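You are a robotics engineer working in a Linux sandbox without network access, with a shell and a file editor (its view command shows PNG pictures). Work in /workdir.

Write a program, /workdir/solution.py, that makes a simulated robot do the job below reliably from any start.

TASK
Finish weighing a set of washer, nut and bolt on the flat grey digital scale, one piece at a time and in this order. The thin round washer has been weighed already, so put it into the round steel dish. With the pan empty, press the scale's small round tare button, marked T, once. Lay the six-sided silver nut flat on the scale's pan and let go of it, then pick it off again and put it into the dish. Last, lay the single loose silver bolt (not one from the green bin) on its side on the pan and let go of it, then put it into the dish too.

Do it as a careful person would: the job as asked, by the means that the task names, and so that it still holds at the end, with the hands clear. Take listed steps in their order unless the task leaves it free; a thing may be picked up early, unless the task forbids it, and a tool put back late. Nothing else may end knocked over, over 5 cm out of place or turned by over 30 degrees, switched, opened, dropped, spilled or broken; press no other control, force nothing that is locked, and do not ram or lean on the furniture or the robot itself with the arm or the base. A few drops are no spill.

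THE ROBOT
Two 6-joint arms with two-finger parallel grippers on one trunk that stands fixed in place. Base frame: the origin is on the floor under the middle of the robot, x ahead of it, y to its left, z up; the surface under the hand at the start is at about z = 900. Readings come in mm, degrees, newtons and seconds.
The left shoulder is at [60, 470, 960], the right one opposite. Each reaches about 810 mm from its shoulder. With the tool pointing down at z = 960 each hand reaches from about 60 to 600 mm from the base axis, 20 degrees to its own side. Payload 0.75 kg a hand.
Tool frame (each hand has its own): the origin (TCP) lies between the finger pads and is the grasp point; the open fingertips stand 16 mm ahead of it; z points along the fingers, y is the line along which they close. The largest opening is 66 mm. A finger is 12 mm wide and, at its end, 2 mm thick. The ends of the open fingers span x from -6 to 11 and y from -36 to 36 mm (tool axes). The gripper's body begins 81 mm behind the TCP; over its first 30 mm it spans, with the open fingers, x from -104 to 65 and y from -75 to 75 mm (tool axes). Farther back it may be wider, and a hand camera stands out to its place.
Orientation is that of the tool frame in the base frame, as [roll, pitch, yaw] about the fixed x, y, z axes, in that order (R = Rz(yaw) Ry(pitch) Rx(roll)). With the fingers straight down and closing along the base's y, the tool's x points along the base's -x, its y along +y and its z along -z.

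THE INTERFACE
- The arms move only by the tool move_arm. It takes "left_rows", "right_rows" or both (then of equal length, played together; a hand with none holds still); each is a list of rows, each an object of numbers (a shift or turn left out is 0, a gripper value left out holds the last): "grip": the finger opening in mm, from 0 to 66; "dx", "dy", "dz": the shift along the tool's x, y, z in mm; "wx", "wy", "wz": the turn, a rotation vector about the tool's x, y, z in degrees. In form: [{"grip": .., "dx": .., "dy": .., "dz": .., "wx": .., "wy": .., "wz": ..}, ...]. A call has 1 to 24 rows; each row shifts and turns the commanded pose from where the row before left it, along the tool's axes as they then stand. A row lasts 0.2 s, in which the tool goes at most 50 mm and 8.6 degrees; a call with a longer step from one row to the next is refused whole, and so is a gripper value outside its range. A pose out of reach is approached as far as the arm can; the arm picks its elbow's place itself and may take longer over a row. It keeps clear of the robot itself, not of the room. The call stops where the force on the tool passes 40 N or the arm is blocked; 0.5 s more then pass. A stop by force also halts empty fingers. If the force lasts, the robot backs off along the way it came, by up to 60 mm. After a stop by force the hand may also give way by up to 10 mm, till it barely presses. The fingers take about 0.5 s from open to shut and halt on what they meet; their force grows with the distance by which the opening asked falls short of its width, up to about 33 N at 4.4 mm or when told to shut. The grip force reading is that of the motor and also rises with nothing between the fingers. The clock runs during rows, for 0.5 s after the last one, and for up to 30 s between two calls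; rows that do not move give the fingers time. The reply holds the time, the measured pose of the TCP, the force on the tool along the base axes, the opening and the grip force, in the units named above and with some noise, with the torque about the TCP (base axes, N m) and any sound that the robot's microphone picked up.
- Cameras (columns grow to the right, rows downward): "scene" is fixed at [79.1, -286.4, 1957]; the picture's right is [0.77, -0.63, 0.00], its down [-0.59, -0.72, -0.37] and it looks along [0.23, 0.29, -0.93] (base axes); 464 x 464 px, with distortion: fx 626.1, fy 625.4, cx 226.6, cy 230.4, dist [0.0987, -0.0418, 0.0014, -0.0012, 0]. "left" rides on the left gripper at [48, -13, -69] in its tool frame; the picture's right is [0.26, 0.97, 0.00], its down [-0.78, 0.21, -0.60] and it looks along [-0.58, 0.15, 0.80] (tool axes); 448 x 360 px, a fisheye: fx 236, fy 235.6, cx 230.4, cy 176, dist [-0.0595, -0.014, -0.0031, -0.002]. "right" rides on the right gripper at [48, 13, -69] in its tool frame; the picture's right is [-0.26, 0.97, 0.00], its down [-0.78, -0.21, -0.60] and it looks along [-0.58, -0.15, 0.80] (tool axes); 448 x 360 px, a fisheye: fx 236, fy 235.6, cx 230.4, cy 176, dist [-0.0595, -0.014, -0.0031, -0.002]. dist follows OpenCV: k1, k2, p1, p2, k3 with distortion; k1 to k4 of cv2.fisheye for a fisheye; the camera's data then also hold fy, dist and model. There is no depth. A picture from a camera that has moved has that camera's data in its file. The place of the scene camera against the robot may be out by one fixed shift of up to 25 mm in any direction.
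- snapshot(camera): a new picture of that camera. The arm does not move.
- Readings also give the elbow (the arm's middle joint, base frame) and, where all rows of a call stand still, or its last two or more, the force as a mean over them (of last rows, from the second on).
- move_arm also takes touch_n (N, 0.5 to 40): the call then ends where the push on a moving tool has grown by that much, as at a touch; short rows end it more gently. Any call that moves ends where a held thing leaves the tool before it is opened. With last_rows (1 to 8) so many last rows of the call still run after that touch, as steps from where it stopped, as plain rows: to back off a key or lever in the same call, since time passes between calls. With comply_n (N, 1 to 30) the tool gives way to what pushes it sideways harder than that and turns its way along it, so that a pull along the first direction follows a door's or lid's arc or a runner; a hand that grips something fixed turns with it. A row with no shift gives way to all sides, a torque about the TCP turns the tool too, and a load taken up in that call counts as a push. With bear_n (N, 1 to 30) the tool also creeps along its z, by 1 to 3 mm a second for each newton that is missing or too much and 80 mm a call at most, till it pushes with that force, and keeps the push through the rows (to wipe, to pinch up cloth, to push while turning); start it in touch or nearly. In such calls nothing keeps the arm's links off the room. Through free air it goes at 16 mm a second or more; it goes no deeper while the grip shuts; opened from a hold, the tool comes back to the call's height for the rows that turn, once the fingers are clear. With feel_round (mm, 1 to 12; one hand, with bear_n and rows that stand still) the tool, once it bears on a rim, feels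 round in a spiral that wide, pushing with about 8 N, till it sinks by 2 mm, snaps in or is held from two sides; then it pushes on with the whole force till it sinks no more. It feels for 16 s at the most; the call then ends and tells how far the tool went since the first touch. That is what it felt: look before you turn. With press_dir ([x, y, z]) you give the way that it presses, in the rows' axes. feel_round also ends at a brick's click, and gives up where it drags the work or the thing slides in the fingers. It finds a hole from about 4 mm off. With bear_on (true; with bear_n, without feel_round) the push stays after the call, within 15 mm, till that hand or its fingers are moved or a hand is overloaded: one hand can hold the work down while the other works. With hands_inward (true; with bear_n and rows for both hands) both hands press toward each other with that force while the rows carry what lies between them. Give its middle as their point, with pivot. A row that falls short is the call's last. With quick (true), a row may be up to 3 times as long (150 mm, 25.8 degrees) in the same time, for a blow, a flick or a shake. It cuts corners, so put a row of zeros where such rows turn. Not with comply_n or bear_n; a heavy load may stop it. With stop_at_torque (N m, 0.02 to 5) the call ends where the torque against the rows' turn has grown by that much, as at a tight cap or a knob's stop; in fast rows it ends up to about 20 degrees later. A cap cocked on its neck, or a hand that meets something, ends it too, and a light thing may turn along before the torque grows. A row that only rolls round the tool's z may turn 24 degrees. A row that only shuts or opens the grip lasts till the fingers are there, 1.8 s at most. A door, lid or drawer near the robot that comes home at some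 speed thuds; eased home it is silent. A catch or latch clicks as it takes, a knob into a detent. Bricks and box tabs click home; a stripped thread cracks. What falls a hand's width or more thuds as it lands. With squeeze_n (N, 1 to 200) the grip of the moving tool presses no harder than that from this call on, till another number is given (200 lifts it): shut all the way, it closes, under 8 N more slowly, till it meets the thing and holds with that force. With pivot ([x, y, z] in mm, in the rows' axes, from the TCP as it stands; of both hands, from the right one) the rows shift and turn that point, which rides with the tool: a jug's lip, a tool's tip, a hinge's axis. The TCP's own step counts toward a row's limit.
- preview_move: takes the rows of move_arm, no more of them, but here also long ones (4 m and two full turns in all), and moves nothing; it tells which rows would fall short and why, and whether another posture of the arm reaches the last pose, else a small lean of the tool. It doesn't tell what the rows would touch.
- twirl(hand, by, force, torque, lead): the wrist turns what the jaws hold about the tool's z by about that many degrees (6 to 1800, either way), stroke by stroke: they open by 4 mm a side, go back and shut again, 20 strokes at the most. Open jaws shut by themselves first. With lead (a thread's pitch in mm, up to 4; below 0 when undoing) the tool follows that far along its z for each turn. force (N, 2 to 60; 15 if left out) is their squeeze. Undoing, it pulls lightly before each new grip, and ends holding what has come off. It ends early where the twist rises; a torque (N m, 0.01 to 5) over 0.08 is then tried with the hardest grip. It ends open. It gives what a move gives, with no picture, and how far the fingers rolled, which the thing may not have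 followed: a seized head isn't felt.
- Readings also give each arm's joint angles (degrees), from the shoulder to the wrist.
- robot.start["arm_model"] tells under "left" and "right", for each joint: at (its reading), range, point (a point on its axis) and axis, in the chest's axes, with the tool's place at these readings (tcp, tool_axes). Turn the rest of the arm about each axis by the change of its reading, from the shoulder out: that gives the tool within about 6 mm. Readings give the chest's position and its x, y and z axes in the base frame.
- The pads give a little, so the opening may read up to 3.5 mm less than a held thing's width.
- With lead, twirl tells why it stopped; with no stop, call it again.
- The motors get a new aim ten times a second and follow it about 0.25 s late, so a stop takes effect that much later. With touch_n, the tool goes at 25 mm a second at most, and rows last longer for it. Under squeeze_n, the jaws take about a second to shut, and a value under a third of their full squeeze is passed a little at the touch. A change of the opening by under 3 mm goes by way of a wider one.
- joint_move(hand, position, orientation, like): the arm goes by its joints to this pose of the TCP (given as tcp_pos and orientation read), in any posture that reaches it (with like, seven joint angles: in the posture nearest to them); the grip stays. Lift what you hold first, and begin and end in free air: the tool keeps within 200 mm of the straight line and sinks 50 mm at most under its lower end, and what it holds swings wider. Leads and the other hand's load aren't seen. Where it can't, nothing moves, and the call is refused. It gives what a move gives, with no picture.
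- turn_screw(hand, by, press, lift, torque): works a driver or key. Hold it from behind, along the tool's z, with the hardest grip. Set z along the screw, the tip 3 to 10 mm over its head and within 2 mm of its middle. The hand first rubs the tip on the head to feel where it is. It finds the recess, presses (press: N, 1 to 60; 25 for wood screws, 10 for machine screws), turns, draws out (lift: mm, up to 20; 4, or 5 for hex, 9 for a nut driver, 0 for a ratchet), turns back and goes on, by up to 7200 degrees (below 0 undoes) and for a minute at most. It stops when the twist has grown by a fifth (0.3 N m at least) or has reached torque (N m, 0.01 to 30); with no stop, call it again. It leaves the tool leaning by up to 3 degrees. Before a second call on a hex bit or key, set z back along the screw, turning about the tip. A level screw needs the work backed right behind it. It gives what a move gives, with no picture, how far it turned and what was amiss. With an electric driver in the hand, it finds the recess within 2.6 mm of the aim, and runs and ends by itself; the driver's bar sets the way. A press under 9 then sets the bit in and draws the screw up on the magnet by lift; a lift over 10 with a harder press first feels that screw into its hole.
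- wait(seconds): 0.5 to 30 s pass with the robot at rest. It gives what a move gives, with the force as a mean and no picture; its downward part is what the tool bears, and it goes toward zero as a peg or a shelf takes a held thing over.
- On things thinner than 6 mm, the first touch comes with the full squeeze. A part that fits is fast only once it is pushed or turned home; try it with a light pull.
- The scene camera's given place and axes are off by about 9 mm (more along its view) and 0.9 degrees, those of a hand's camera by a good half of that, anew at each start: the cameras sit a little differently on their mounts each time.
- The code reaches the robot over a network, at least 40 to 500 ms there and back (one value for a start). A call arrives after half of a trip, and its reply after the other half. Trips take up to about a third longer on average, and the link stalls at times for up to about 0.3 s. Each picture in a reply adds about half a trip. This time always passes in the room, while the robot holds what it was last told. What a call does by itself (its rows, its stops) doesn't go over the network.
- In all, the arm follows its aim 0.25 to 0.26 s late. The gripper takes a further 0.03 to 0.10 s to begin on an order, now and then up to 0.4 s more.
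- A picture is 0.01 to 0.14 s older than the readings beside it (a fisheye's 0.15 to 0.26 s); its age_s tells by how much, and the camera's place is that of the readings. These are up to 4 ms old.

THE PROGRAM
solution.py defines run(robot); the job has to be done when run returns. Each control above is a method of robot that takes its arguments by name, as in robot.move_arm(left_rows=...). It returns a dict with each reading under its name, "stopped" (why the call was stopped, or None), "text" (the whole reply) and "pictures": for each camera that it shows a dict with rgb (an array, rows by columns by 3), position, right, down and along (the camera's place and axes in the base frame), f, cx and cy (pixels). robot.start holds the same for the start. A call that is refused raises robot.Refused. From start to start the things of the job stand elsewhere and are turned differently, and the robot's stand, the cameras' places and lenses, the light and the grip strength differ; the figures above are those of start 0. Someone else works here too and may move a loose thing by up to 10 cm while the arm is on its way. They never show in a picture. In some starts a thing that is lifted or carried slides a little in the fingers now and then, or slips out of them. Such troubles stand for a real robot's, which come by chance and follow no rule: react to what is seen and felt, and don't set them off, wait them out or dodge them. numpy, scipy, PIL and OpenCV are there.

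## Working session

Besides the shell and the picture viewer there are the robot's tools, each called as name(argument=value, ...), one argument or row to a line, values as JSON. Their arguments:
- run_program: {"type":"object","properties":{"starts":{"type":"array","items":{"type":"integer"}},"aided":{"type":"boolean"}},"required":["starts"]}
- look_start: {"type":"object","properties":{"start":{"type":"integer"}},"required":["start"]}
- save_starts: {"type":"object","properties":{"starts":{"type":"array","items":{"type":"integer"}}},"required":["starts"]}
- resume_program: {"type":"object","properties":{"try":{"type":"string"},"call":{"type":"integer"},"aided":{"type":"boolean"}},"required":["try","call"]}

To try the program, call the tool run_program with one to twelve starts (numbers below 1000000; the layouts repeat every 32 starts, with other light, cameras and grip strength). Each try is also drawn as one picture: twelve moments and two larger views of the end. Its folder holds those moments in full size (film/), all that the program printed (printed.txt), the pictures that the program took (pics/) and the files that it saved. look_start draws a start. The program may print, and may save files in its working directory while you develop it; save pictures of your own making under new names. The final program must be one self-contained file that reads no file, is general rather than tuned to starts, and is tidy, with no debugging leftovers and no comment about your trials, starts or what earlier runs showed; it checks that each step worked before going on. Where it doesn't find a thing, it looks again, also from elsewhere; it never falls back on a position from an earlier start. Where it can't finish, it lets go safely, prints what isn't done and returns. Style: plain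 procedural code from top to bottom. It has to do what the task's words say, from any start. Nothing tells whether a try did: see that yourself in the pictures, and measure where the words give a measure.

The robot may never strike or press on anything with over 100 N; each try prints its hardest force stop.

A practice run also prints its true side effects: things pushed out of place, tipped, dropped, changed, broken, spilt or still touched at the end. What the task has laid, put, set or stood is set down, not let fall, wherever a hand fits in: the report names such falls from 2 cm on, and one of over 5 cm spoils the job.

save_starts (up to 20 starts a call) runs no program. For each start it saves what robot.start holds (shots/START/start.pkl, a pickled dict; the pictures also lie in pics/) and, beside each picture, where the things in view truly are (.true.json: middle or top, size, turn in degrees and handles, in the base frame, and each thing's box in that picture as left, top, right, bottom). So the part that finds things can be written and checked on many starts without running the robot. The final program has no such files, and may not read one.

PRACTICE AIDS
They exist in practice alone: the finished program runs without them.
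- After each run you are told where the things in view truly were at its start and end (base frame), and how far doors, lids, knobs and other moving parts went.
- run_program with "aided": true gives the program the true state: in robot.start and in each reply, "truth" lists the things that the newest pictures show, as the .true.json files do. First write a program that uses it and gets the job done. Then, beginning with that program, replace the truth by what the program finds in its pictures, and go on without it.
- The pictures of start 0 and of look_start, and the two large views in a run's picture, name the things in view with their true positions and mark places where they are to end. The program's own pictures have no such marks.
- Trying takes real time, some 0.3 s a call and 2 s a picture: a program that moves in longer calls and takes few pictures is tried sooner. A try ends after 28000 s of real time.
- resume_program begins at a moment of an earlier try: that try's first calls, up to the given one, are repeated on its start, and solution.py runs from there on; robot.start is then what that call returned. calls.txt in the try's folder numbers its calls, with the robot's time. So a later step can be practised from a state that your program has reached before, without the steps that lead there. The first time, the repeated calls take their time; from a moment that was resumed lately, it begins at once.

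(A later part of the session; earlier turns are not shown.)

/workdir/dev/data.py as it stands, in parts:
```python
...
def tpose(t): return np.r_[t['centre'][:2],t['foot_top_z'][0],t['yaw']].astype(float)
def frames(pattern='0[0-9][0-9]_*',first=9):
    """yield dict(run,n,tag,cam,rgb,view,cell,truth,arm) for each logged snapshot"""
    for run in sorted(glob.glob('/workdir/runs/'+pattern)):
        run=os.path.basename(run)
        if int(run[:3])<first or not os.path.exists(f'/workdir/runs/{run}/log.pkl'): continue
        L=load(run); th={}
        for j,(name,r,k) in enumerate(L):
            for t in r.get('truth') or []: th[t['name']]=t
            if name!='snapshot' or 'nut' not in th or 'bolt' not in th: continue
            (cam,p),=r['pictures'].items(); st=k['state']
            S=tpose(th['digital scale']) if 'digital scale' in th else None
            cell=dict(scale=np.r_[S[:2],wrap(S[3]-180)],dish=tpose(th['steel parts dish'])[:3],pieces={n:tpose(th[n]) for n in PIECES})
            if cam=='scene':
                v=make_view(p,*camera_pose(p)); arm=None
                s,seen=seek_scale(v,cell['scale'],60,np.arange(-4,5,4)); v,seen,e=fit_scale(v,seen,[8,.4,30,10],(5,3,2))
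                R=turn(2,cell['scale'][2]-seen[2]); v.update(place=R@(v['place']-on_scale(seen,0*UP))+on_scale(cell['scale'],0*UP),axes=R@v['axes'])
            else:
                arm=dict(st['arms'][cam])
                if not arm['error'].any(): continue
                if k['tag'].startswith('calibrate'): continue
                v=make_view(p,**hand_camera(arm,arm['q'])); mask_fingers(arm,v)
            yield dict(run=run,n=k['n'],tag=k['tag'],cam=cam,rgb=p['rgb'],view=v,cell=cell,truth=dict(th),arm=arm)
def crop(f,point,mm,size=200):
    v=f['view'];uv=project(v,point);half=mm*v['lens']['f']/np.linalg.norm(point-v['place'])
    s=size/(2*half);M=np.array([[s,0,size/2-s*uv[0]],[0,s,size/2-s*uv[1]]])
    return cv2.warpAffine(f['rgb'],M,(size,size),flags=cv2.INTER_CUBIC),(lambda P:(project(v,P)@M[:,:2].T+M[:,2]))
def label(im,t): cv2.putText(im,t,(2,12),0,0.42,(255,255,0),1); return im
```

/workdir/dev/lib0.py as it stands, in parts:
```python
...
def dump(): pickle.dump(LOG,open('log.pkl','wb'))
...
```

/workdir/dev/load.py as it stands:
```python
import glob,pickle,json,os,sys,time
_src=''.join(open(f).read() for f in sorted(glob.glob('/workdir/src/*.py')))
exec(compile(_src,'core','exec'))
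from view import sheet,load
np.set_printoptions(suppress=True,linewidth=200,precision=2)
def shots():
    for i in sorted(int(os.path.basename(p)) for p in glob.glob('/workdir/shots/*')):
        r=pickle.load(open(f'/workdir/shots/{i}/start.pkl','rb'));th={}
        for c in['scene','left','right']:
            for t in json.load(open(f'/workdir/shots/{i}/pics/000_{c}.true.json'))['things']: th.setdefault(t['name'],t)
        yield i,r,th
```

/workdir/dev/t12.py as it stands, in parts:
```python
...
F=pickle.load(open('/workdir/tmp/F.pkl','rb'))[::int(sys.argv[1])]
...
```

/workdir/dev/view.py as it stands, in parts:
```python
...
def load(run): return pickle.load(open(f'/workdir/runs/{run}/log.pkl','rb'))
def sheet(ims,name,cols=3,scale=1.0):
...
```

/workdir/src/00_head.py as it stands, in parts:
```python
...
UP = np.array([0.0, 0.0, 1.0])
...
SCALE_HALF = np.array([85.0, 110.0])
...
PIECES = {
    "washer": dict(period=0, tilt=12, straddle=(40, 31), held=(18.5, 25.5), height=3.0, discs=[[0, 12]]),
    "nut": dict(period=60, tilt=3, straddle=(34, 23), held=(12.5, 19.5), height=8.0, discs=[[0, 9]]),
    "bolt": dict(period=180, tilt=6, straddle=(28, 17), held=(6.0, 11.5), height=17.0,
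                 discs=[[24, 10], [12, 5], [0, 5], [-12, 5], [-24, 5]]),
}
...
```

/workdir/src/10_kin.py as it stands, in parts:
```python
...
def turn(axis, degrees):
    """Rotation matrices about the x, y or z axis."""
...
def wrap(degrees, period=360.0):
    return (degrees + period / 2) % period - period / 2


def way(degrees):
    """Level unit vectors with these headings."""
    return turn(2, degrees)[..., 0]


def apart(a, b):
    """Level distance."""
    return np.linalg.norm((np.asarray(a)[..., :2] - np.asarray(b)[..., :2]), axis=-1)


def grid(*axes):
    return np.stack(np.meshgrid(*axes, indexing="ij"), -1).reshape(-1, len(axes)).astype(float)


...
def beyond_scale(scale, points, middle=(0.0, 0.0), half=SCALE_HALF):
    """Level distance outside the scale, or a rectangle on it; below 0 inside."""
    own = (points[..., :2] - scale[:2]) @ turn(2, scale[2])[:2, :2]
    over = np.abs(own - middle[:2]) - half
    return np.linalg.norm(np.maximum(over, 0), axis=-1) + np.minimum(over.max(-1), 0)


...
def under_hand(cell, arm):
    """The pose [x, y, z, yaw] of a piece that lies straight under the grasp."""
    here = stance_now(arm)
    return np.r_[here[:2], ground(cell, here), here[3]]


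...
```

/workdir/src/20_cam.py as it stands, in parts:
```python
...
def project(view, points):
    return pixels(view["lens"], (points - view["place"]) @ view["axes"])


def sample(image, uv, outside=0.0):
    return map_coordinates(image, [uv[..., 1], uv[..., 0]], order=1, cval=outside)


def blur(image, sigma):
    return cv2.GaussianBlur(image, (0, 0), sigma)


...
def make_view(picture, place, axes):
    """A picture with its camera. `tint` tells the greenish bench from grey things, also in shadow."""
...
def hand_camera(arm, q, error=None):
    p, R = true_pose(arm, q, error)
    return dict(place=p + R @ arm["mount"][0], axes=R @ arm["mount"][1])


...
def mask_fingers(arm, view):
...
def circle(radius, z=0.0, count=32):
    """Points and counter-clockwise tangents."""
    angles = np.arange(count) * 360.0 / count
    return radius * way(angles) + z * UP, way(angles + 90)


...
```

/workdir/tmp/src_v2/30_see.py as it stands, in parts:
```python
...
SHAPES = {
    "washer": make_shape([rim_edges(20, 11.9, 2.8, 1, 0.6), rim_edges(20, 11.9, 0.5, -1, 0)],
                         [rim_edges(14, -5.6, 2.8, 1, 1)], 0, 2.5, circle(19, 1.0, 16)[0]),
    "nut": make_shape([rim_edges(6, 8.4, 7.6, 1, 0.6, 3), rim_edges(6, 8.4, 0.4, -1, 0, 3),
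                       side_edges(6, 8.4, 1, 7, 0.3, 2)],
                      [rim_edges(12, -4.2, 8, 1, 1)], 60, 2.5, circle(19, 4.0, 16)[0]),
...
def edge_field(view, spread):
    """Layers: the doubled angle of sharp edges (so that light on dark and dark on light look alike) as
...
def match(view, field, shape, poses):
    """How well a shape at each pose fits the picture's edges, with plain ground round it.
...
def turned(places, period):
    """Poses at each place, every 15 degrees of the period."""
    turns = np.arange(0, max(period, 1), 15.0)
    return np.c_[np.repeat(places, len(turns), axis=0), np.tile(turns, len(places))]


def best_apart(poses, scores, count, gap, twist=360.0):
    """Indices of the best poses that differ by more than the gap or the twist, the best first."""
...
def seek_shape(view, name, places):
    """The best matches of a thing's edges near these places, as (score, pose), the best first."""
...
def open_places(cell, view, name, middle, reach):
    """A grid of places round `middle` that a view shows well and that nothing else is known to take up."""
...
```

run_program(
  starts=[77,75,78,0],
  aided=true,
)

```text
start 77: the program ran to its end; ended at 235 s after 114 calls; force stops 0; side effects: none; picture: runs/013_start77/film.png
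truly, at the start (base frame, mm): washer middle [515.0, -127.0, 919.0], turned -15.0 degrees; steel parts dish middle [361.0, 5.0, 915.0], turned -12.0 degrees; digital scale tare button middle [475.0, 36.0, 919.0], slid to -0.0 (shut 0.0, open 2.0); nut middle [385.0, -226.0, 904.0], turned 79.0 degrees; digital scale pan top [530.0, -68.0, 918.0], turned 180.0 degrees; bolt middle [355.0, 148.0, 909.0], turned 24.0 degrees; beige nutrunner bit middle [581.0, -219.0, 1003.0], turned to 0.0 degrees (shut 0.0, open 360.0); digital scale middle [530.0, -50.0, 909.0], turned 180.0 degrees; latch plate middle [621.0, -350.0, 906.0], turned 0.0 degrees; work bench fixture clamp middle [687.0, -47.0, 1013.0], turned to 31.0 degrees (shut 0.0, open 95.0)
truly, at the end (base frame, mm): washer middle [372.0, 29.0, 905.0], turned 12.0 degrees; steel parts dish middle [361.0, 5.0, 915.0], turned -12.0 degrees; digital scale tare button middle [475.0, 36.0, 919.0], slid to -0.0 (shut 0.0, open 2.0); nut middle [349.0, 20.0, 908.0], turned 120.0 degrees; digital scale pan top [530.0, -68.0, 918.0], turned -180.0 degrees; bolt middle [356.0, -8.0, 913.0], turned -31.0 degrees; latch plate middle [626.0, -500.0, 906.0], turned 0.0 degrees; link arm middle [667.0, -620.0, 907.0], turned 0.0 degrees; link arm middle [667.0, -675.0, 907.0], turned 0.0 degrees; link arm middle [667.0, -730.0, 907.0], turned 0.0 degrees; black link arm bush middle [710.0, -620.0, 920.0], slid to 0.0 (shut 0.0, open 10.0); rubber stamp middle [610.0, -840.0, 939.0], turned 0.0 degrees; latch plate right screw middle [635.0, -370.0, 915.0], turned to 0.0 degrees (shut 0.0, open 1080.0); blue link arm bush middle [710.0, -675.0, 920.0], slid to 0.0 (shut 0.0, open 10.0); latch plate middle [621.0, -350.0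, 906.0], turned 0.0 degrees; silver link arm bush middle [710.0, -730.0, 920.0], slid to 0.0 (shut 0.0, open 10.0)
truly, parts that move: digital scale tare button slides from 0 (shut) to 2 (open) mm: -0 at the start, -0 to 2 on the way, -0 at the end; beige nutrunner bit turns from 0 (shut) to 360 (open) degrees: 0 at the start, 0 to 0 on the way, 0 at the end; work bench fixture clamp turns from 0 (shut) to 95 (open) degrees: 31 at the start, 31 to 31 on the way, 31 at the end; silver link arm bush slides from 0 (shut) to 10 (open) mm: 0 at the start, 0 to 0 on the way, 0 at the end; work bench fixture swing stop turns from -90 (shut) to 0 (open) degrees: -90 at the start, -90 to -90 on the way, -90 at the end; latch plate left screw turns from 0 (shut) to 1080 (open) degrees: 0 at the start, 0 to 0 on the way, 0 at the end; latch plate left washer slides from 0 (shut) to 4 (open) mm: 0 at the start, 0 to 0 on the way, 0 at the end; latch plate left screw turns from 0 (shut) to 1080 (open) degrees: 0 at the start, 0 to 0 on the way, 0 at the end
Done: the washer, the nut and the bolt lie in the dish.

start 75: the program ran to its end; ended at 258 s after 126 calls; force stops 0; side effects: none; picture: runs/013_start75/film.png
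truly, at the start (base frame, mm): washer middle [425.0, -19.0, 919.0], turned 60.0 degrees; steel parts dish middle [296.0, -75.0, 915.0], turned 93.0 degrees; digital scale tare button middle [425.0, 36.0, 919.0], slid to -0.0 (shut 0.0, open 2.0); nut middle [291.0, -268.0, 904.0], turned -141.0 degrees; digital scale pan top [480.0, -68.0, 918.0], turned 180.0 degrees; bolt middle [361.0, 130.0, 909.0], turned 59.0 degrees; beige nutrunner bit middle [531.0, -219.0, 1003.0], turned to 0.0 degrees (shut 0.0, open 360.0); digital scale middle [480.0, -50.0, 909.0], turned 180.0 degrees; work bench fixture clamp middle [637.0, -47.0, 1013.0], turned to 31.0 degrees (shut 0.0, open 95.0); latch plate middle [571.0, -350.0, 906.0], turned 0.0 degrees
truly, at the end (base frame, mm): washer middle [309.0, -51.0, 905.0], turned 75.0 degrees; steel parts dish middle [296.0, -75.0, 915.0], turned 93.0 degrees; digital scale tare button middle [425.0, 37.0, 919.0], slid to -0.0 (shut 0.0, open 2.0); nut middle [285.0, -56.0, 908.0], turned -121.0 degrees; digital scale pan top [480.0, -67.0, 918.0], turned 180.0 degrees; bolt middle [300.0, -92.0, 913.0], turned 28.0 degrees; latch plate middle [576.0, -500.0, 906.0], turned 0.0 degrees; link arm middle [617.0, -620.0, 907.0], turned 0.0 degrees; latch plate right screw middle [585.0, -370.0, 915.0], turned to 0.0 degrees (shut 0.0, open 1080.0); link arm middle [617.0, -675.0, 907.0], turned 0.0 degrees; latch plate middle [571.0, -350.0, 906.0], turned 0.0 degrees; black link arm bush middle [660.0, -620.0, 920.0], slid to 0.0 (shut 0.0, open 10.0); latch plate left screw middle [585.0, -330.0, 915.0], turned to 0.0 degrees (shut 0.0, open 1080.0); link arm middle [617.0, -730.0, 907.0], turned 0.0 degrees; blue link arm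 bush middle [660.0, -675.0, 920.0], slid to 0.0 (shut 0.0, open 10.0); rubber stamp middle [560.0, -840.0, 939.0], turned 0.0 degrees
truly, parts that move: digital scale tare button slides from 0 (shut) to 2 (open) mm: -0 at the start, -0 to 2 on the way, -0 at the end; beige nutrunner bit turns from 0 (shut) to 360 (open) degrees: 0 at the start, 0 to 0 on the way, 0 at the end; work bench fixture clamp turns from 0 (shut) to 95 (open) degrees: 31 at the start, 31 to 31 on the way, 31 at the end; tester on key slides from 0 (shut) to 2 (open) mm: -0 at the start, -0 to -0 on the way, -0 at the end; black link arm bush slides from 0 (shut) to 10 (open) mm: 0 at the start, 0 to 0 on the way, 0 at the end; blue link arm bush slides from 0 (shut) to 10 (open) mm: 0 at the start, 0 to 0 on the way, 0 at the end; silver link arm bush slides from 0 (shut) to 10 (open) mm: 0 at the start, 0 to 0 on the way, 0 at the end; work bench fixture swing stop turns from -90 (shut) to 0 (open) degrees: -90 at the start, -90 to -90 on the way, -90 at the end
 218.5 SLIP pick_up bolt the bolt slipped from the fingers
 223.1 find dish #108 in move_piece bolt dish NONE [[], []]
Done: the washer, the nut and the bolt lie in the dish.

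start 78: the program ran to its end; ended at 226 s after 115 calls; force stops 0; side effects: none; picture: runs/013_start78/film.png
truly, at the start (base frame, mm): washer middle [467.0, -61.0, 919.0], turned 124.0 degrees; steel parts dish middle [311.0, -18.0, 915.0], turned -97.0 degrees; digital scale tare button middle [425.0, -14.0, 919.0], slid to -0.0 (shut 0.0, open 2.0); nut middle [291.0, -141.0, 904.0], turned 36.0 degrees; digital scale pan top [480.0, -118.0, 918.0], turned -180.0 degrees; bolt middle [387.0, 156.0, 909.0], turned -64.0 degrees; beige nutrunner bit middle [531.0, -269.0, 1003.0], turned to 0.0 degrees (shut 0.0, open 360.0); digital scale middle [480.0, -100.0, 909.0], turned -180.0 degrees; work bench fixture clamp middle [637.0, -97.0, 1013.0], turned to 31.0 degrees (shut 0.0, open 95.0); latch plate middle [571.0, -400.0, 906.0], turned 0.0 degrees
truly, at the end (base frame, mm): washer middle [323.0, 7.0, 905.0], turned 134.0 degrees; steel parts dish middle [311.0, -18.0, 915.0], turned -97.0 degrees; digital scale tare button middle [425.0, -14.0, 919.0], slid to -0.0 (shut 0.0, open 2.0); nut middle [299.0, -7.0, 908.0], turned 62.0 degrees; digital scale pan top [480.0, -118.0, 918.0], turned -180.0 degrees; bolt middle [302.0, -31.0, 913.0], turned -31.0 degrees; latch plate middle [576.0, -550.0, 906.0], turned 0.0 degrees; latch plate right screw middle [590.0, -570.0, 915.0], turned to 0.0 degrees (shut 0.0, open 1080.0); latch plate right screw middle [585.0, -420.0, 915.0], turned to 0.0 degrees (shut 0.0, open 1080.0); latch plate middle [571.0, -400.0, 906.0], turned 0.0 degrees; link arm middle [617.0, -670.0, 907.0], turned 0.0 degrees; latch plate left screw middle [585.0, -380.0, 915.0], turned to 0.0 degrees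 (shut 0.0, open 1080.0); beige nutrunner bit middle [531.0, -269.0, 1003.0], turned to 0.0 degrees (shut 0.0, open 360.0); link arm middle [617.0, -725.0, 907.0], turned 0.0 degrees; black link arm bush middle [660.0, -670.0, 920.0], slid to 0.0 (shut 0.0, open 10.0); blue link arm bush middle [660.0, -725.0, 920.0], slid to 0.0 (shut 0.0, open 10.0)
truly, parts that move: digital scale tare button slides from 0 (shut) to 2 (open) mm: -0 at the start, -0 to 2 on the way, -0 at the end; beige nutrunner bit turns from 0 (shut) to 360 (open) degrees: 0 at the start, 0 to 0 on the way, 0 at the end; work bench fixture clamp turns from 0 (shut) to 95 (open) degrees: 31 at the start, 31 to 31 on the way, 31 at the end; tester zero key slides from 0 (shut) to 2 (open) mm: -0 at the start, -0 to -0 on the way, -0 at the end; work bench fixture swing stop turns from -90 (shut) to 0 (open) degrees: -90 at the start, -90 to -90 on the way, -90 at the end; latch plate left screw turns from 0 (shut) to 1080 (open) degrees: 0 at the start, 0 to 0 on the way, 0 at the end; latch plate left washer slides from 0 (shut) to 4 (open) mm: 0 at the start, 0 to 0 on the way, 0 at the end; beige nutrunner direction switch turns from 0 (shut) to 46 (open) degrees: -0 at the start, -0 to -0 on the way, -0 at the end
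  96.6 find nut #47 in home_in nut NONE [[0.11], [0.11]]
 102.3 find nut #49 in home_in nut d 54.9 [[-0.0], [0.55, 0.11]]
Done: the washer, the nut and the bolt lie in the dish.

start 0: the program ran to its end; ended at 257 s after 123 calls; force stops 0; side effects: none; picture: runs/013_start0/film.png
truly, at the start (base frame, mm): washer middle [471.0, -65.0, 919.0], turned -98.0 degrees; steel parts dish middle [302.0, -46.0, 915.0], turned -177.0 degrees; digital scale tare button middle [425.0, 86.0, 919.0], slid to -0.0 (shut 0.0, open 2.0); nut middle [426.0, -162.0, 904.0], turned 138.0 degrees; digital scale pan top [480.0, -18.0, 918.0], turned 180.0 degrees; bolt middle [279.0, 162.0, 909.0], turned 65.0 degrees; digital scale middle [480.0, 0.0, 909.0], turned 180.0 degrees; rubber stamp middle [560.0, -790.0, 939.0], turned 0.0 degrees; link arm middle [617.0, -680.0, 907.0], turned 0.0 degrees; link arm middle [617.0, -625.0, 907.0], turned 0.0 degrees; beige nutrunner bit middle [531.0, -169.0, 1003.0], turned to 0.0 degrees (shut 0.0, open 360.0); ink pad middle [580.0, -910.0, 908.0], turned 0.0 degrees; work bench fixture clamp middle [637.0, 3.0, 1013.0], turned to 31.0 degrees (shut 0.0, open 95.0); silver link arm bush middle [660.0, -680.0, 920.0], slid to 0.0 (shut 0.0, open 10.0); link arm middle [617.0, -570.0, 907.0], turned 0.0 degrees; blue link arm bush middle [660.0, -625.0, 920.0], slid to 0.0 (shut 0.0, open 10.0)
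truly, at the end (base frame, mm): washer middle [316.0, -20.0, 905.0], turned -75.0 degrees; steel parts dish middle [302.0, -46.0, 915.0], turned -177.0 degrees; digital scale tare button middle [425.0, 86.0, 919.0], slid to -0.0 (shut 0.0, open 2.0); nut middle [304.0, -42.0, 908.0], turned 151.0 degrees; digital scale pan top [481.0, -18.0, 918.0], turned -180.0 degrees; bolt middle [304.0, -60.0, 912.0], turned 24.0 degrees; latch plate middle [576.0, -450.0, 906.0], turned 0.0 degrees; link arm middle [617.0, -570.0, 907.0], turned 0.0 degrees; link arm middle [617.0, -625.0, 907.0], turned 0.0 degrees; link arm middle [617.0, -680.0, 907.0], turned 0.0 degrees; rubber stamp middle [560.0, -790.0, 939.0], turned 0.0 degrees; black link arm bush middle [660.0, -570.0, 920.0], slid to 0.0 (shut 0.0, open 10.0); blue link arm bush middle [660.0, -625.0, 920.0], slid to 0.0 (shut 0.0, open 10.0); silver link arm bush middle [660.0, -680.0, 920.0], slid to 0.0 (shut 0.0, open 10.0); microfibre cloth middle [676.0, 461.0, 903.0]; latch plate right screw middle [585.0, -320.0, 915.0], turned to 0.0 degrees (shut 0.0, open 1080.0)
truly, parts that move: digital scale tare button slides from 0 (shut) to 2 (open) mm: -0 at the start, -0 to 2 on the way, -0 at the end; beige nutrunner bit turns from 0 (shut) to 360 (open) degrees: 0 at the start, 0 to 0 on the way, 0 at the end; work bench fixture clamp turns from 0 (shut) to 95 (open) degrees: 31 at the start, 31 to 31 on the way, 31 at the end; silver link arm bush slides from 0 (shut) to 10 (open) mm: 0 at the start, 0 to 0 on the way, 0 at the end; blue link arm bush slides from 0 (shut) to 10 (open) mm: 0 at the start, 0 to 0 on the way, 0 at the end; tester on key slides from 0 (shut) to 2 (open) mm: -0 at the start,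 -0 to -0 on the way, -0 at the end; latch plate right screw turns from 0 (shut) to 1080 (open) degrees: 0 at the start, 0 to 0 on the way, 0 at the end; latch plate left screw turns from 0 (shut) to 1080 (open) degrees: 0 at the start, 0 to 0 on the way, 0 at the end
Done: the washer, the nut and the bolt lie in the dish.
```

```bash
cd /workdir/dev; cat t12.py; cat view.py; cat > mk.py <<'E'
# builds tmp/G.pkl: hand frames of aided runs >=012, all in the program's own frame
from data import *
G=[]
for run in sorted(glob.glob('/workdir/runs/0[1-9]*_*')):
    run=os.path.basename(run)
    if int(run[:3])<12 or not os.path.exists(f'/workdir/runs/{run}/log.pkl'): continue
    L=load(run); th={}; age={}
    if not L[0][1].get('truth'): continue
    for j,(name,r,k) in enumerate(L):
        for t in r.get('truth') or []: th[t['name']]=t; age[t['name']]=j
        if name!='snapshot' or not k['state'] or k['state']['scale'] is None: continue
        (cam,p),=r['pictures'].items(); st=k['state']
        if cam=='scene' or k['tag'].startswith('calibrate'): continue
        arm=dict(st['arms'][cam])
        if not arm['error'].any(): continue
        S=tpose(th['digital scale']); dyaw=wrap(st['scale'][2]-(S[3]-180))
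        def conv(t):
            q=tpose(t); q[:2]=st['scale'][:2]+turn(2,dyaw)[:2,:2]@(q[:2]-S[:2]); q[3]+=dyaw; return q
        cell=dict(scale=st['scale'],dish=conv(th['steel parts dish'])[:3],pieces={n:conv(th[n]) for n in PIECES})
        v=make_view(p,**hand_camera(arm,arm['q'])); 
        if k.get('finds'): v.update(k['finds'][0][4])
        mask_fingers(arm,v)
        G.append(dict(run=run,n=k['n'],tag=k['tag'],cam=cam,pic={x:p[x] for x in ('rgb',"f","fy","cx","cy","dist","model")},place=v['place'],axes=v['axes'],cell=cell,arm=arm,fresh={n:age[n]==j for n in PIECES}))
try:
    for f in pickle.load(open('../tmp/F.pkl','rb')):
        if f['cam']=='scene': continue
        v=f['view']
        G.append(dict(run=f['run'],n=f['n'],tag=f['tag'],cam=f['cam'],pic=dict(v['lens'],rgb=f['rgb']),place=v['place'],axes=v['axes'],cell=f['cell'],arm=f['arm'],fresh={n:True for n in PIECES}))
except Exception as e: print('F',repr(e))
pickle.dump(G,open('../tmp/G.pkl','wb'));print(len(G))
E
python3 mk.py; ls -la ../tmp/*.pkl
```

```text
import os; os.environ['OMP_NUM_THREADS']=os.environ['OPENBLAS_NUM_THREADS']='1'
from data import *
import multiprocessing as mp
cv2.setNumThreads(1)
F=pickle.load(open('/workdir/tmp/F.pkl','rb'))[::int(sys.argv[1])]
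NAMES=sys.argv[2].split(',')
def work(i):
    f=F[i];out=[]
    for n in NAMES:
        if f['tag'].startswith('set') and (n!='dish' or 'dish' not in f['tag']): continue
        if n not in f['tag'] and i%3: continue
        cell=f['cell'];true=cell['pieces'][n] if n!='dish' else cell['dish']
        cell['pieces']['bolt']=tpose(f['truth']['bolt'])+[0,0,0,180]
        step=dict(washer=2.5,nut=2.5,bolt=3.5,dish=4)[n]
        t0=time.time();pl=places_in_view(f['view'],stance_now(f['arm']),130,step)
        if n!='dish': pl[:,2]=ground(cell,pl);pl=pl[unclaimed(cell,n,pl)]
        if not len(pl): continue
        hits=seek(f['view'],n,pl,step)
        good=[h for h in hits if apart(h[1],true)<5];bad=[h for h in hits if apart(h[1],true)>(12 if n!='bolt' else 30)]
        if (n in f['tag']) and apart(pl,true).min()<4: out.append((n,'T',good[0][0] if good else 0,i,good[0][1] if good else np.r_[true[:3],0],time.time()-t0))
        if bad: out.append((n,'F',bad[0][0],i,bad[0][1],time.time()-t0))
    return out
with mp.Pool(2) as P: R=sum(P.map(work,range(len(F)),1),[])
ims=[]
for n in NAMES:
    T=sorted([r for r in R if r[:2]==(n,'T')],key=lambda r:r[2]);Fa=sorted([r for r in R if r[:2]==(n,'F')],key=lambda r:-r[2])
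    print(n,'time %.2f'%np.mean([r[5] for r in T]),len(T),'true',np.array([x[2] for x in T[:12]]),'false',np.array([x[2] for x in Fa[:8]]))
    for _,lab,s,i,p,_ in T[:5]+Fa[:5]:
        f=F[i];im,pr=crop(f,p[:3]+4*UP,dict(washer=25,nut=25,bolt=45,dish=90)[n],150)
        for u in pr(p[:3]+SHAPES[n]['edges'][:,:3]@turn(2,p[3]).T): cv2.circle(im,tuple(np.round(u).astype(int)),0,(255,0,0),-1)
        ims.append(label(im,'%s%.2f %s %d'%(lab,s,f['run'][9:],f['n'])))
sheet(ims,'a',10)
import pickle,sys,cv2,numpy as np
def load(run): return pickle.load(open(f'/workdir/runs/{run}/log.pkl','rb'))
def sheet(ims,name,cols=3,scale=1.0):
    ims=[cv2.resize(np.ascontiguousarray(i),None,fx=scale,fy=scale,interpolation=cv2.INTER_CUBIC) for i in ims]
    H=max(i.shape[0] for i in ims);W=max(i.shape[1] for i in ims)
    rows=(len(ims)+cols-1)//cols; out=np.zeros((rows*H,cols*W,3),np.uint8)
    for k,i in enumerate(ims):
        if i.ndim==2: i=np.dstack([i]*3)
        out[k//cols*H:k//cols*H+i.shape[0],k%cols*W:k%cols*W+i.shape[1]]=i
    cv2.imwrite(f'/workdir/tmp/{name}.png',out[...,::-1])
521
-rw-r--r-- 1 agent agent 695977979 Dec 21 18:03 ../tmp/F.pkl
-rw-r--r-- 1 agent agent 252633965 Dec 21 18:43 ../tmp/G.pkl
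-rw-r--r-- 1 agent agent 278335890 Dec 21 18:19 ../tmp/S.pkl
-rw-r--r-- 1 agent agent    499725 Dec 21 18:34 ../tmp/cmd.pkl
-rw-r--r-- 1 agent agent      5715 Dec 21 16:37 ../tmp/mounts.pkl
-rw-r--r-- 1 agent agent    146692 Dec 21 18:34 ../tmp/moves.pkl
-rw-r--r-- 1 agent agent    360323 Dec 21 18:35 ../tmp/off.pkl
-rw-r--r-- 1 agent agent   1310896 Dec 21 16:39 ../tmp/poses.pkl
```

```bash
cd /workdir/dev; cat > t40.py <<'E'
# t40.py stride names : hand detector scores, true vs false
import os; os.environ['OMP_NUM_THREADS']=os.environ['OPENBLAS_NUM_THREADS']='1'
from data import *
import multiprocessing as mp
cv2.setNumThreads(1)
G=pickle.load(open('/workdir/tmp/G.pkl','rb'))[::int(sys.argv[1])]
NAMES=sys.argv[2].split(',')
def depth_in_equipment(cell,places):
    ahead=places[:,0]-cell['scale'][0]
    return np.maximum(ahead-SCALE_HALF[0]+14,0)*(beyond_scale(cell['scale'],places)>0)
import load as _l
open_places.__globals__['depth_in_equipment']=depth_in_equipment
def getview(f):
    v=make_view(f['pic'],f['place'],f['axes']); mask_fingers(f['arm'],v); return v
def work(i):
    f=G[i];out=[];cell=dict(f['cell'],front=f['cell']['scale'][0]-235);v=getview(f)
    held=f['arm']['holds'] or ('set' in f['tag'][:3] and [n for n in PIECES if n in f['tag']][0])
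    for n in NAMES:
        if held and n!='dish': continue
        true=cell['pieces'][n] if n!='dish' else cell['dish']
        here=under_hand(cell,f['arm'])
        t0=time.time();pl=open_places(cell,v,n,here,130)
        if not len(pl): continue
        hits=seek_shape(v,n,pl)
        good=[h for h in hits if apart(h[1],true)<5];bad=[h for h in hits if apart(h[1],true)>(12 if n!='bolt' else 40)]
        if apart(pl,true).min()<4 and apart(here,true)<(90 if n!='dish' else 60) and (n in f['tag'] or apart(here,true)>25): out.append((n,'T',good[0][0] if good else 0,i,good[0][1] if good else np.r_[true,0][:4],time.time()-t0))
        if bad: out.append((n,'F',bad[0][0],i,bad[0][1],time.time()-t0))
    return out
if __name__=='__main__':
    with mp.Pool(2) as P: R=sum(P.map(work,range(len(G)),1),[])
    pickle.dump(R,open('../tmp/R40.pkl','wb'))
    ims=[]
    for n in NAMES:
        T=sorted([r for r in R if r[:2]==(n,'T')],key=lambda r:r[2]);Fa=sorted([r for r in R if r[:2]==(n,'F')],key=lambda r:-r[2])
        print(n,'time %.2f'%np.mean([r[5] for r in T]),len(T),'true',np.array([x[2] for x in T[:20]]),'median %.2f'%np.median([x[2] for x in T]),'false',len(Fa),np.array([x[2] for x in Fa[:12]]))
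        K=16 if len(NAMES)==1 else 4
        for _,lab,s,i,p,_ in T[:K]+Fa[:K]:
            f=dict(G[i],view=getview(G[i]),rgb=G[i]['pic']['rgb']);im,pr=crop(f,p[:3]+4*UP,dict(washer=25,nut=25,bolt=45,dish=90)[n],180)
            for u in pr(p[:3]+SHAPES[n]['edges'][::3,:3]@turn(2,p[3]).T): cv2.circle(im,tuple(np.round(u).astype(int)),0,(255,0,0),-1)
            ims.append(label(im,'%s%.2f %s %d'%(lab,s,f['run'][2]+f['run'][9:],f['n'])))
        sheet(ims,'a',8)
E
time python3 t40.py 1 bolt
```

```text
bolt time 2.17 145 true [0 0 0 0 0 0 0 0 0 0 0 0 0 0 0 0 0 0 0 0] median 0.47 false 405 [0.44 0.41 0.41 0.4  0.4  0.39 0.38 0.37 0.36 0.35 0.35 0.35]
real	7m8.850s
user	13m15.920s
sys	0m45.806s
```

View /workdir/tmp/a.png

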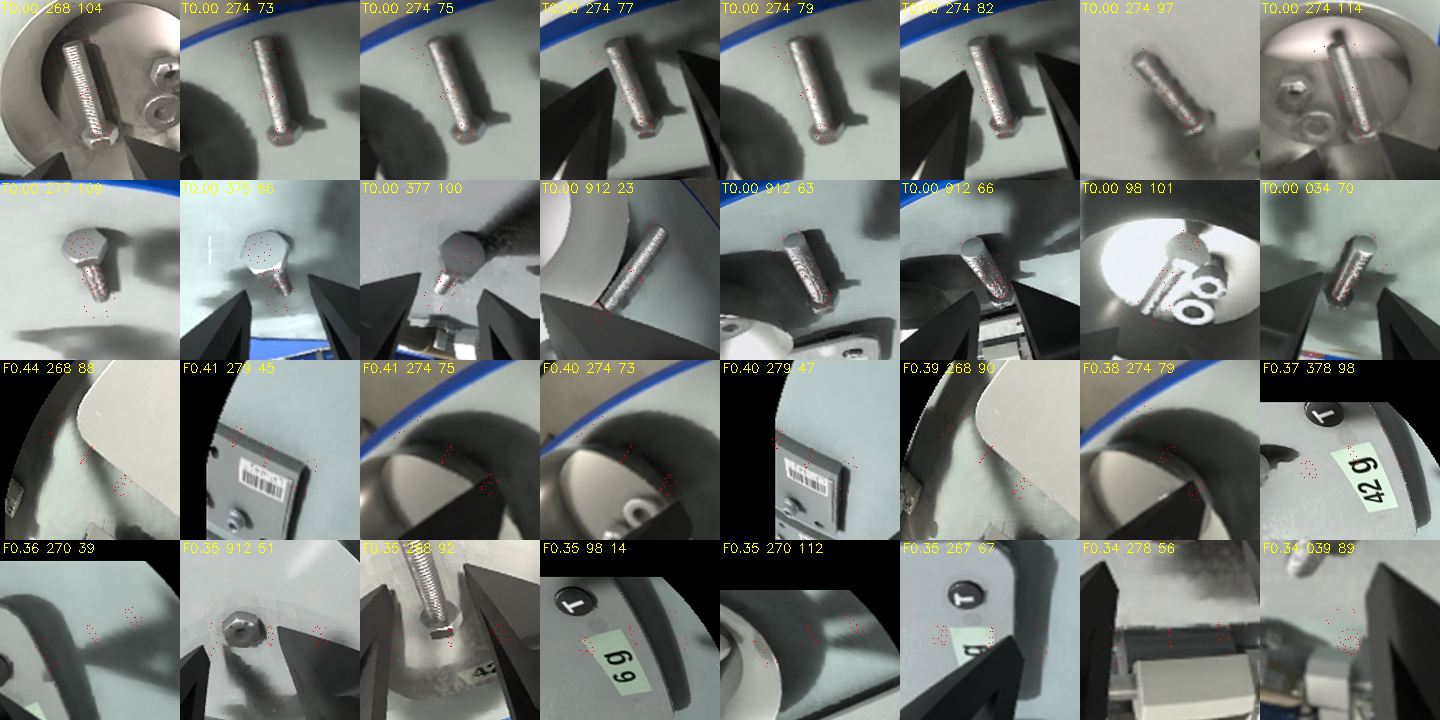

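```bash
cd /workdir/dev; cat > t41.py <<'E'
import sys; sys.argv=['x','1','bolt']
from t40 import *
R=pickle.load(open('../tmp/R40.pkl','rb'))
T=[r for r in R if r[1]=='T']
def w(r):
    i=r[3];f=G[i];cell=dict(f['cell'],front=f['cell']['scale'][0]-235);v=getview(f);true=cell['pieces']['bolt']
    hits=seek_shape(v,'bolt',open_places(cell,v,'bolt',true,16))
    if not hits: return
    s,p=hits[0];d=(p[:3]-true[:3])@turn(2,true[3])
    return '%s %d %s z%d s%.2f (wide %.2f) along %.1f across %.1f yaw %.0f'%(f['run'],f['n'],f['tag'][:12],true[2],s,r[2],d[0],d[1],wrap(p[3]-true[3]-180))
with mp.Pool(2) as P:
    for x in P.map(w,sorted(T,key=lambda r:r[2])[:60]): print(x)
E
time python3 t41.py
```

```text
012_start68 104 move_piece b z904 s0.30 (wide 0.00) along 0.8 across 1.6 yaw 1
012_start74 73 home_in bolt z900 s0.40 (wide 0.00) along 8.7 across -11.2 yaw 180
012_start74 75 home_in bolt z900 s0.32 (wide 0.00) along 8.8 across -3.8 yaw -171
012_start74 77 home_in bolt z900 s0.35 (wide 0.00) along 5.3 across -2.5 yaw -0
012_start74 79 home_in bolt z900 s0.35 (wide 0.00) along 8.3 across -2.8 yaw -171
012_start74 82 home_in bolt z900 s0.37 (wide 0.00) along 5.5 across -2.7 yaw -0
012_start74 97 search bolt z918 s0.32 (wide 0.00) along 6.0 across -1.6 yaw -4
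012_start74 114 move_piece b z904 s0.17 (wide 0.00) along 14.1 across 4.6 yaw -179
012_start77 109 home_in bolt z900 s0.36 (wide 0.00) along -1.0 across 5.7 yaw 10
013_start75 86 home_in bolt z900 s0.34 (wide 0.00) along -1.1 across 2.6 yaw 1
013_start77 100 home_in bolt z918 s0.27 (wide 0.00) along -2.3 across -5.0 yaw -8
009_start12 23 move_piece w z900 s0.23 (wide 0.00) along 4.2 across 6.3 yaw -163
009_start12 63 home_in bolt z900 s0.33 (wide 0.00) along -1.1 across -0.4 yaw 176
009_start12 66 home_in bolt z900 s0.21 (wide 0.00) along -1.0 across -5.8 yaw 174
009_start8 101 move_piece b z899 s0.25 (wide 0.00) along -10.9 across 4.6 yaw -147
010_start34 70 home_in bolt z900 s0.23 (wide 0.00) along -13.8 across -4.6 yaw -179
010_start34 96 move_piece b z904 s0.19 (wide 0.00) along 7.5 across 13.1 yaw -107
010_start36 88 move_piece b z904 s0.22 (wide 0.00) along 12.2 across 2.3 yaw -175
010_start37 88 move_piece b z918 s0.26 (wide 0.00) along 7.6 across 1.3 yaw 3
010_start37 105 move_piece b z904 s0.32 (wide 0.00) along 4.0 across -0.8 yaw 1
010_start39 73 home_in bolt z900 s0.43 (wide 0.00) along -2.7 across 1.9 yaw 1
009_start9 88 move_piece b z904 s0.20 (wide 0.20) along -4.2 across 0.3 yaw 2
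012_start74 95 move_piece b z918 s0.24 (wide 0.25) along 3.6 across -0.6 yaw -0
013_start0 89 home_in bolt z900 s0.31 (wide 0.28) along 0.3 across 4.4 yaw 11
010_start37 90 home_in bolt z918 s0.31 (wide 0.31) along -0.0 across 2.0 yaw 1
010_start34 68 home_in bolt z900 s0.32 (wide 0.31) along -0.4 across 0.3 yaw 1
009_start12 91 move_piece b z904 s0.31 (wide 0.32) along 1.7 across 0.5 yaw -0
012_start67 28 press_tare z900 s0.31 (wide 0.32) along 1.3 across -1.3 yaw 1
010_start34 84 home_in bolt z918 s0.33 (wide 0.33) along 3.0 across 0.1 yaw -1
010_start39 89 home_in bolt z918 s0.33 (wide 0.33) along -1.5 across -0.3 yaw 1
010_start32 91 move_piece b z904 s0.33 (wide 0.33) along 0.8 across 1.5 yaw 2
013_start0 109 home_in bolt z918 s0.28 (wide 0.33) along -6.2 across 1.1 yaw 1
010_start36 63 home_in bolt z900 s0.38 (wide 0.34) along 7.0 across 0.9 yaw 1
013_start75 84 home_in bolt z900 s0.36 (wide 0.35) along -1.3 across 2.9 yaw 1
013_start0 121 move_piece b z899 s0.29 (wide 0.35) along 0.5 across 2.1 yaw 6
010_start32 65 home_in bolt z900 s0.36 (wide 0.36) along 0.1 across 1.8 yaw 4
013_start75 124 move_piece b z904 s0.36 (wide 0.36) along -0.9 across 2.8 yaw 2
009_start1 90 home_in bolt z918 s0.36 (wide 0.36) along 2.2 across 0.1 yaw 1
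013_start0 85 home_in bolt z900 s0.36 (wide 0.36) along -0.4 across -4.1 yaw -5
010_start37 77 home_in bolt z900 s0.29 (wide 0.38) along -14.6 across -6.1 yaw 178
010_start34 86 home_in bolt z918 s0.38 (wide 0.38) along 4.2 across 1.8 yaw 1
012_start68 77 home_in bolt z900 s0.39 (wide 0.38) along 0.0 across -0.0 yaw 1
009_start1 102 move_piece b z904 s0.39 (wide 0.39) along 4.2 across -2.2 yaw 1
012_start74 84 home_in bolt z900 s0.26 (wide 0.39) along 8.9 across -1.8 yaw 0
009_start12 81 home_in bolt z918 s0.39 (wide 0.39) along 2.5 across 0.5 yaw 1
013_start0 87 home_in bolt z900 s0.39 (wide 0.39) along -1.3 across 2.9 yaw 5
010_start37 95 home_in bolt z918 s0.39 (wide 0.39) along 2.1 across 1.2 yaw 2
009_start1 88 move_piece b z918 s0.39 (wide 0.40) along 3.3 across 0.3 yaw 1
010_start36 78 home_in bolt z918 s0.40 (wide 0.40) along 2.2 across -0.2 yaw 1
013_start0 92 home_in bolt z900 s0.41 (wide 0.40) along -0.1 across 2.7 yaw 6
012_start77 102 home_in bolt z900 s0.46 (wide 0.40) along -0.6 across -0.5 yaw -2
012_start75 120 move_piece b z904 s0.41 (wide 0.40) along -0.0 across 3.1 yaw 1
010_start37 75 home_in bolt z900 s0.40 (wide 0.40) along 1.9 across -0.9 yaw 2
010_start38 99 move_piece b z904 s0.29 (wide 0.41) along 1.9 across 4.5 yaw 5
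010_start34 82 move_piece b z918 s0.41 (wide 0.42) along 2.9 across 2.0 yaw -0
010_start32 61 home_in bolt z900 s0.42 (wide 0.42) along -0.5 across -1.4 yaw -2
012_start68 74 home_in bolt z900 s0.42 (wide 0.42) along 1.4 across 0.1 yaw 1
010_start39 71 home_in bolt z900 s0.43 (wide 0.43) along -2.0 across 2.5 yaw 2
010_start36 61 home_in bolt z900 s0.43 (wide 0.43) along -0.4 across 1.4 yaw 2
012_start74 102 home_in bolt z918 s0.44 (wide 0.44) along 2.5 across -0.2 yaw 0
real	0m17.182s
user	0m28.789s
sys	0m2.192s
```

```bash
cd /workdir/dev; cat > t42.py <<'E'
import sys; sys.argv=['x','1','bolt']
from t40 import *
R=pickle.load(open('../tmp/R40.pkl','rb'))
T=sorted([r for r in R if r[1]=='T'],key=lambda r:r[2])
ims=[]
def strip(v,img,pose,rgb=None):
    x=np.arange(-45,45,.5);y=np.arange(-14,14,.5)
    axis=pose[:3]+x[:,None]*way(pose[3])+(6.4+0.049*x)[:,None]*UP
    ac=np.cross(way(pose[3]),v['place']-axis);ac/=np.linalg.norm(ac,axis=1)[:,None]
    uv=project(v,axis[None]+y[:,None,None]*ac[None]).astype(np.float32)
    return cv2.remap(img,uv[...,0],uv[...,1],cv2.INTER_LINEAR)
for r in T[:48]+T[48::2][:48]:
    f=G[r[3]];v=getview(f);p=r[4] if r[2] else f['cell']['pieces']['bolt']+[0,0,0,180]
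    im=strip(v,f['pic']['rgb'],p);d=v['place']-p[:3]
    cv2.putText(im,'%.2f el%d'%(r[2],np.degrees(np.arcsin(d[2]/np.linalg.norm(d)))),(1,8),0,.3,(255,255,0));ims.append(im)
sheet(ims,'a',8)
E
python3 t42.py
```

```text
(no output)
```

View /workdir/tmp/a.png

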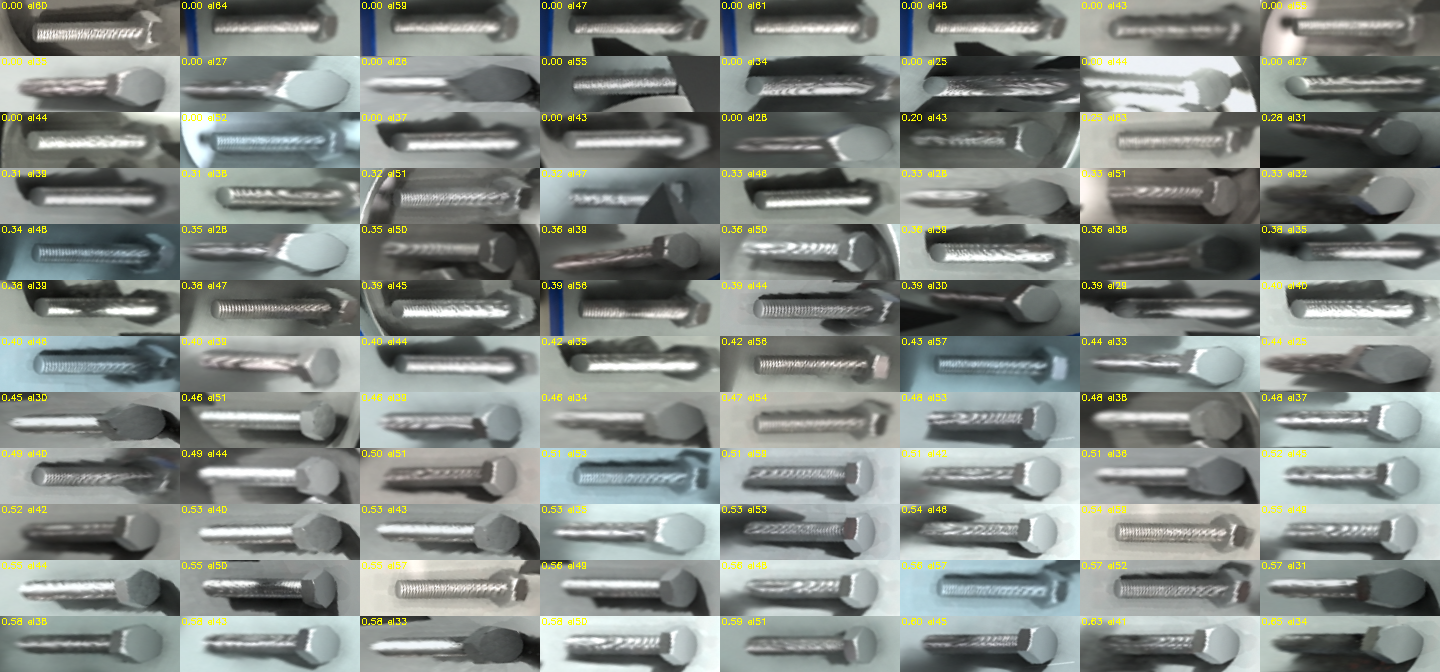

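```bash
cd /workdir/dev; cat > t43.py <<'E'
import sys; sys.argv=['x','1','bolt']
from t40 import *
def profile(view, poses):
    stations=np.array([-40,-35,-25,-19,-13,-7,-1,5,11,17.])
    axis = poses[:, None, :3] + stations[:,None]*way(poses[:,3])[:,None] + (6.6+0.049*stations)[:,None]*UP
    across = np.cross(way(poses[:, 3]), view["place"] - poses[:, :3]); across/=np.linalg.norm(across,axis=1)[:,None]
    uv=project(view,axis); side=project(view,axis+across[:,None])-uv
    at=uv[:,:,None]+np.array([-8,-6.5,-5,-3.5,-1.5,0,1.5,3.5,5,6.5,8])[:,None]*side[:,:,None]
    return sample(blur(view['light'],0.8),at), sample(view['seen'],at), sample(blur(view['tint'],1),at)
def streak(view,poses):
    l,s,_=profile(view,poses)
    r=l[...,4:7].mean(-1)-np.maximum(l[...,1:4].min(-1),l[...,7:10].min(-1)); r=r/(np.abs(r)+0.15)*s[...,2:9].min(-1)
    return r[:,2:].mean(1)-0.3*np.maximum(r[:,:2],0).mean(1)
def w(i):
    f=G[i];cell=dict(f['cell'],front=f['cell']['scale'][0]-235);v=getview(f)
    if f['arm']['holds'] or 'set' in f['tag'][:3]: return
    true=cell['pieces']['bolt']+[0,0,0,180];here=under_hand(cell,f['arm'])
    pl=open_places(cell,v,'bolt',here,130)
    if not len(pl): return
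    poses=turned(pl,360);st=np.concatenate([streak(v,poses[k:k+4000]) for k in range(0,len(poses),4000)])
    fine=edge_field(v,0.6);shape=SHAPES['bolt'];step=3.5
    def score(p): return 0.6*match(v,fine,shape,p)+0.5*streak(v,p)
    out=[]
    d=(poses[:,:3]-true[:3])@turn(2,true[3])
    for lab,m in (('T',(np.abs(d[:,0])<12)&(np.abs(d[:,1])<8)&(np.abs(wrap(poses[:,3]-true[3]))<20)),('F',apart(poses,true)>45)):
        if lab=='T' and not(apart(pl,true).min()<4 and apart(here,true)<90 and ('bolt' in f['tag'] or apart(here,true)>25)): continue
        if not m.any(): continue
        P=poses[m][np.argsort(-st[m])[:1500]];S=score(P)
        nudges = step * grid([0, -1, 1], [0, -1, 1], [0], [0, -3, 3])
        for count, gap, stride in ((40, 1.2, 0.4), (20, 1.2, 0.3), (8, 3, 0.25), (6, 3, 0.2), (4, 3, 0.1)):
            trials = P[best_apart(P, S, count, gap * step, 5 * gap * step), None] + stride * nudges
            fits = score(trials.reshape(-1, 4)).reshape(len(trials), -1)
            P, S = trials[np.arange(len(trials)), fits.argmax(1)], fits.max(1)
        for k in best_apart(P,S,1 if lab=='T' else 2,30):
            if lab=='F' and apart(P[k],true)<40: continue
            p=P[k:k+1];out.append((lab,i,p[0],match(v,fine,shape,p)[0],streak(v,p)[0],[x[0] for x in profile(v,p)],np.r_[((p[0,:3]-true[:3])@turn(2,true[3]))[:2],wrap(p[0,3]-true[3])]))
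    return out
if __name__=='__main__':
    with mp.Pool(2) as P: R=sum([x for x in P.map(w,range(len(G)),1) if x],[])
    pickle.dump(R,open('../tmp/R43.pkl','wb'))
E
time python3 t43.py; cat > t44.py <<'E'
import sys; sys.argv=['x','1','bolt']
from t40 import *
R=pickle.load(open('../tmp/R43.pkl','rb'))
sc=lambda r:.6*r[3]+.5*r[4]
T=sorted([r for r in R if r[0]=='T'],key=sc);F=sorted([r for r in R if r[0]=='F'],key=lambda r:-sc(r))
print(np.array([sc(r) for r in T[:20]]),np.median([sc(r) for r in T]));print(np.array([sc(r) for r in F[:20]]))
E_=np.array([r[6] for r in T]);print(np.percentile(E_,[2,10,50,90,98],axis=0))
ims=[]
for r in T[:16]+F[:24]:
    i=r[1];p=r[2];f=dict(G[i],view=getview(G[i]),rgb=G[i]['pic']['rgb']);im,pr=crop(f,p[:3]+4*UP,45,180)
    for u in pr(p[:3]+SHAPES['bolt']['edges'][:,:3]@turn(2,p[3]).T): cv2.circle(im,tuple(np.round(u).astype(int)),0,(255,0,0),-1)
    ims.append(label(im,'%s e%.2f s%.2f %s %d'%(r[0],r[3],r[4],f['run'][2]+f['run'][9:],f['n'])))
sheet(ims,'a',8)
E
python3 t44.py
```

```text
[0.12 0.14 0.17 0.17 0.17 0.17 0.18 0.19 0.19 0.2  0.21 0.22 0.22 0.24 0.24 0.25 0.25 0.25 0.26 0.28] 0.4514468882305222
[0.46 0.46 0.44 0.43 0.43 0.43 0.43 0.42 0.41 0.41 0.4  0.4  0.39 0.39 0.39 0.39 0.39 0.38 0.38 0.38]
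[[-6.29 -3.07 -4.67]
 [-2.53 -2.05 -1.06]
 [-0.41 -0.44  0.95]
 [ 2.14  1.04  2.33]
 [ 7.14  2.05  5.45]]
real	8m25.749s
user	15m35.515s
sys	0m58.700s
```

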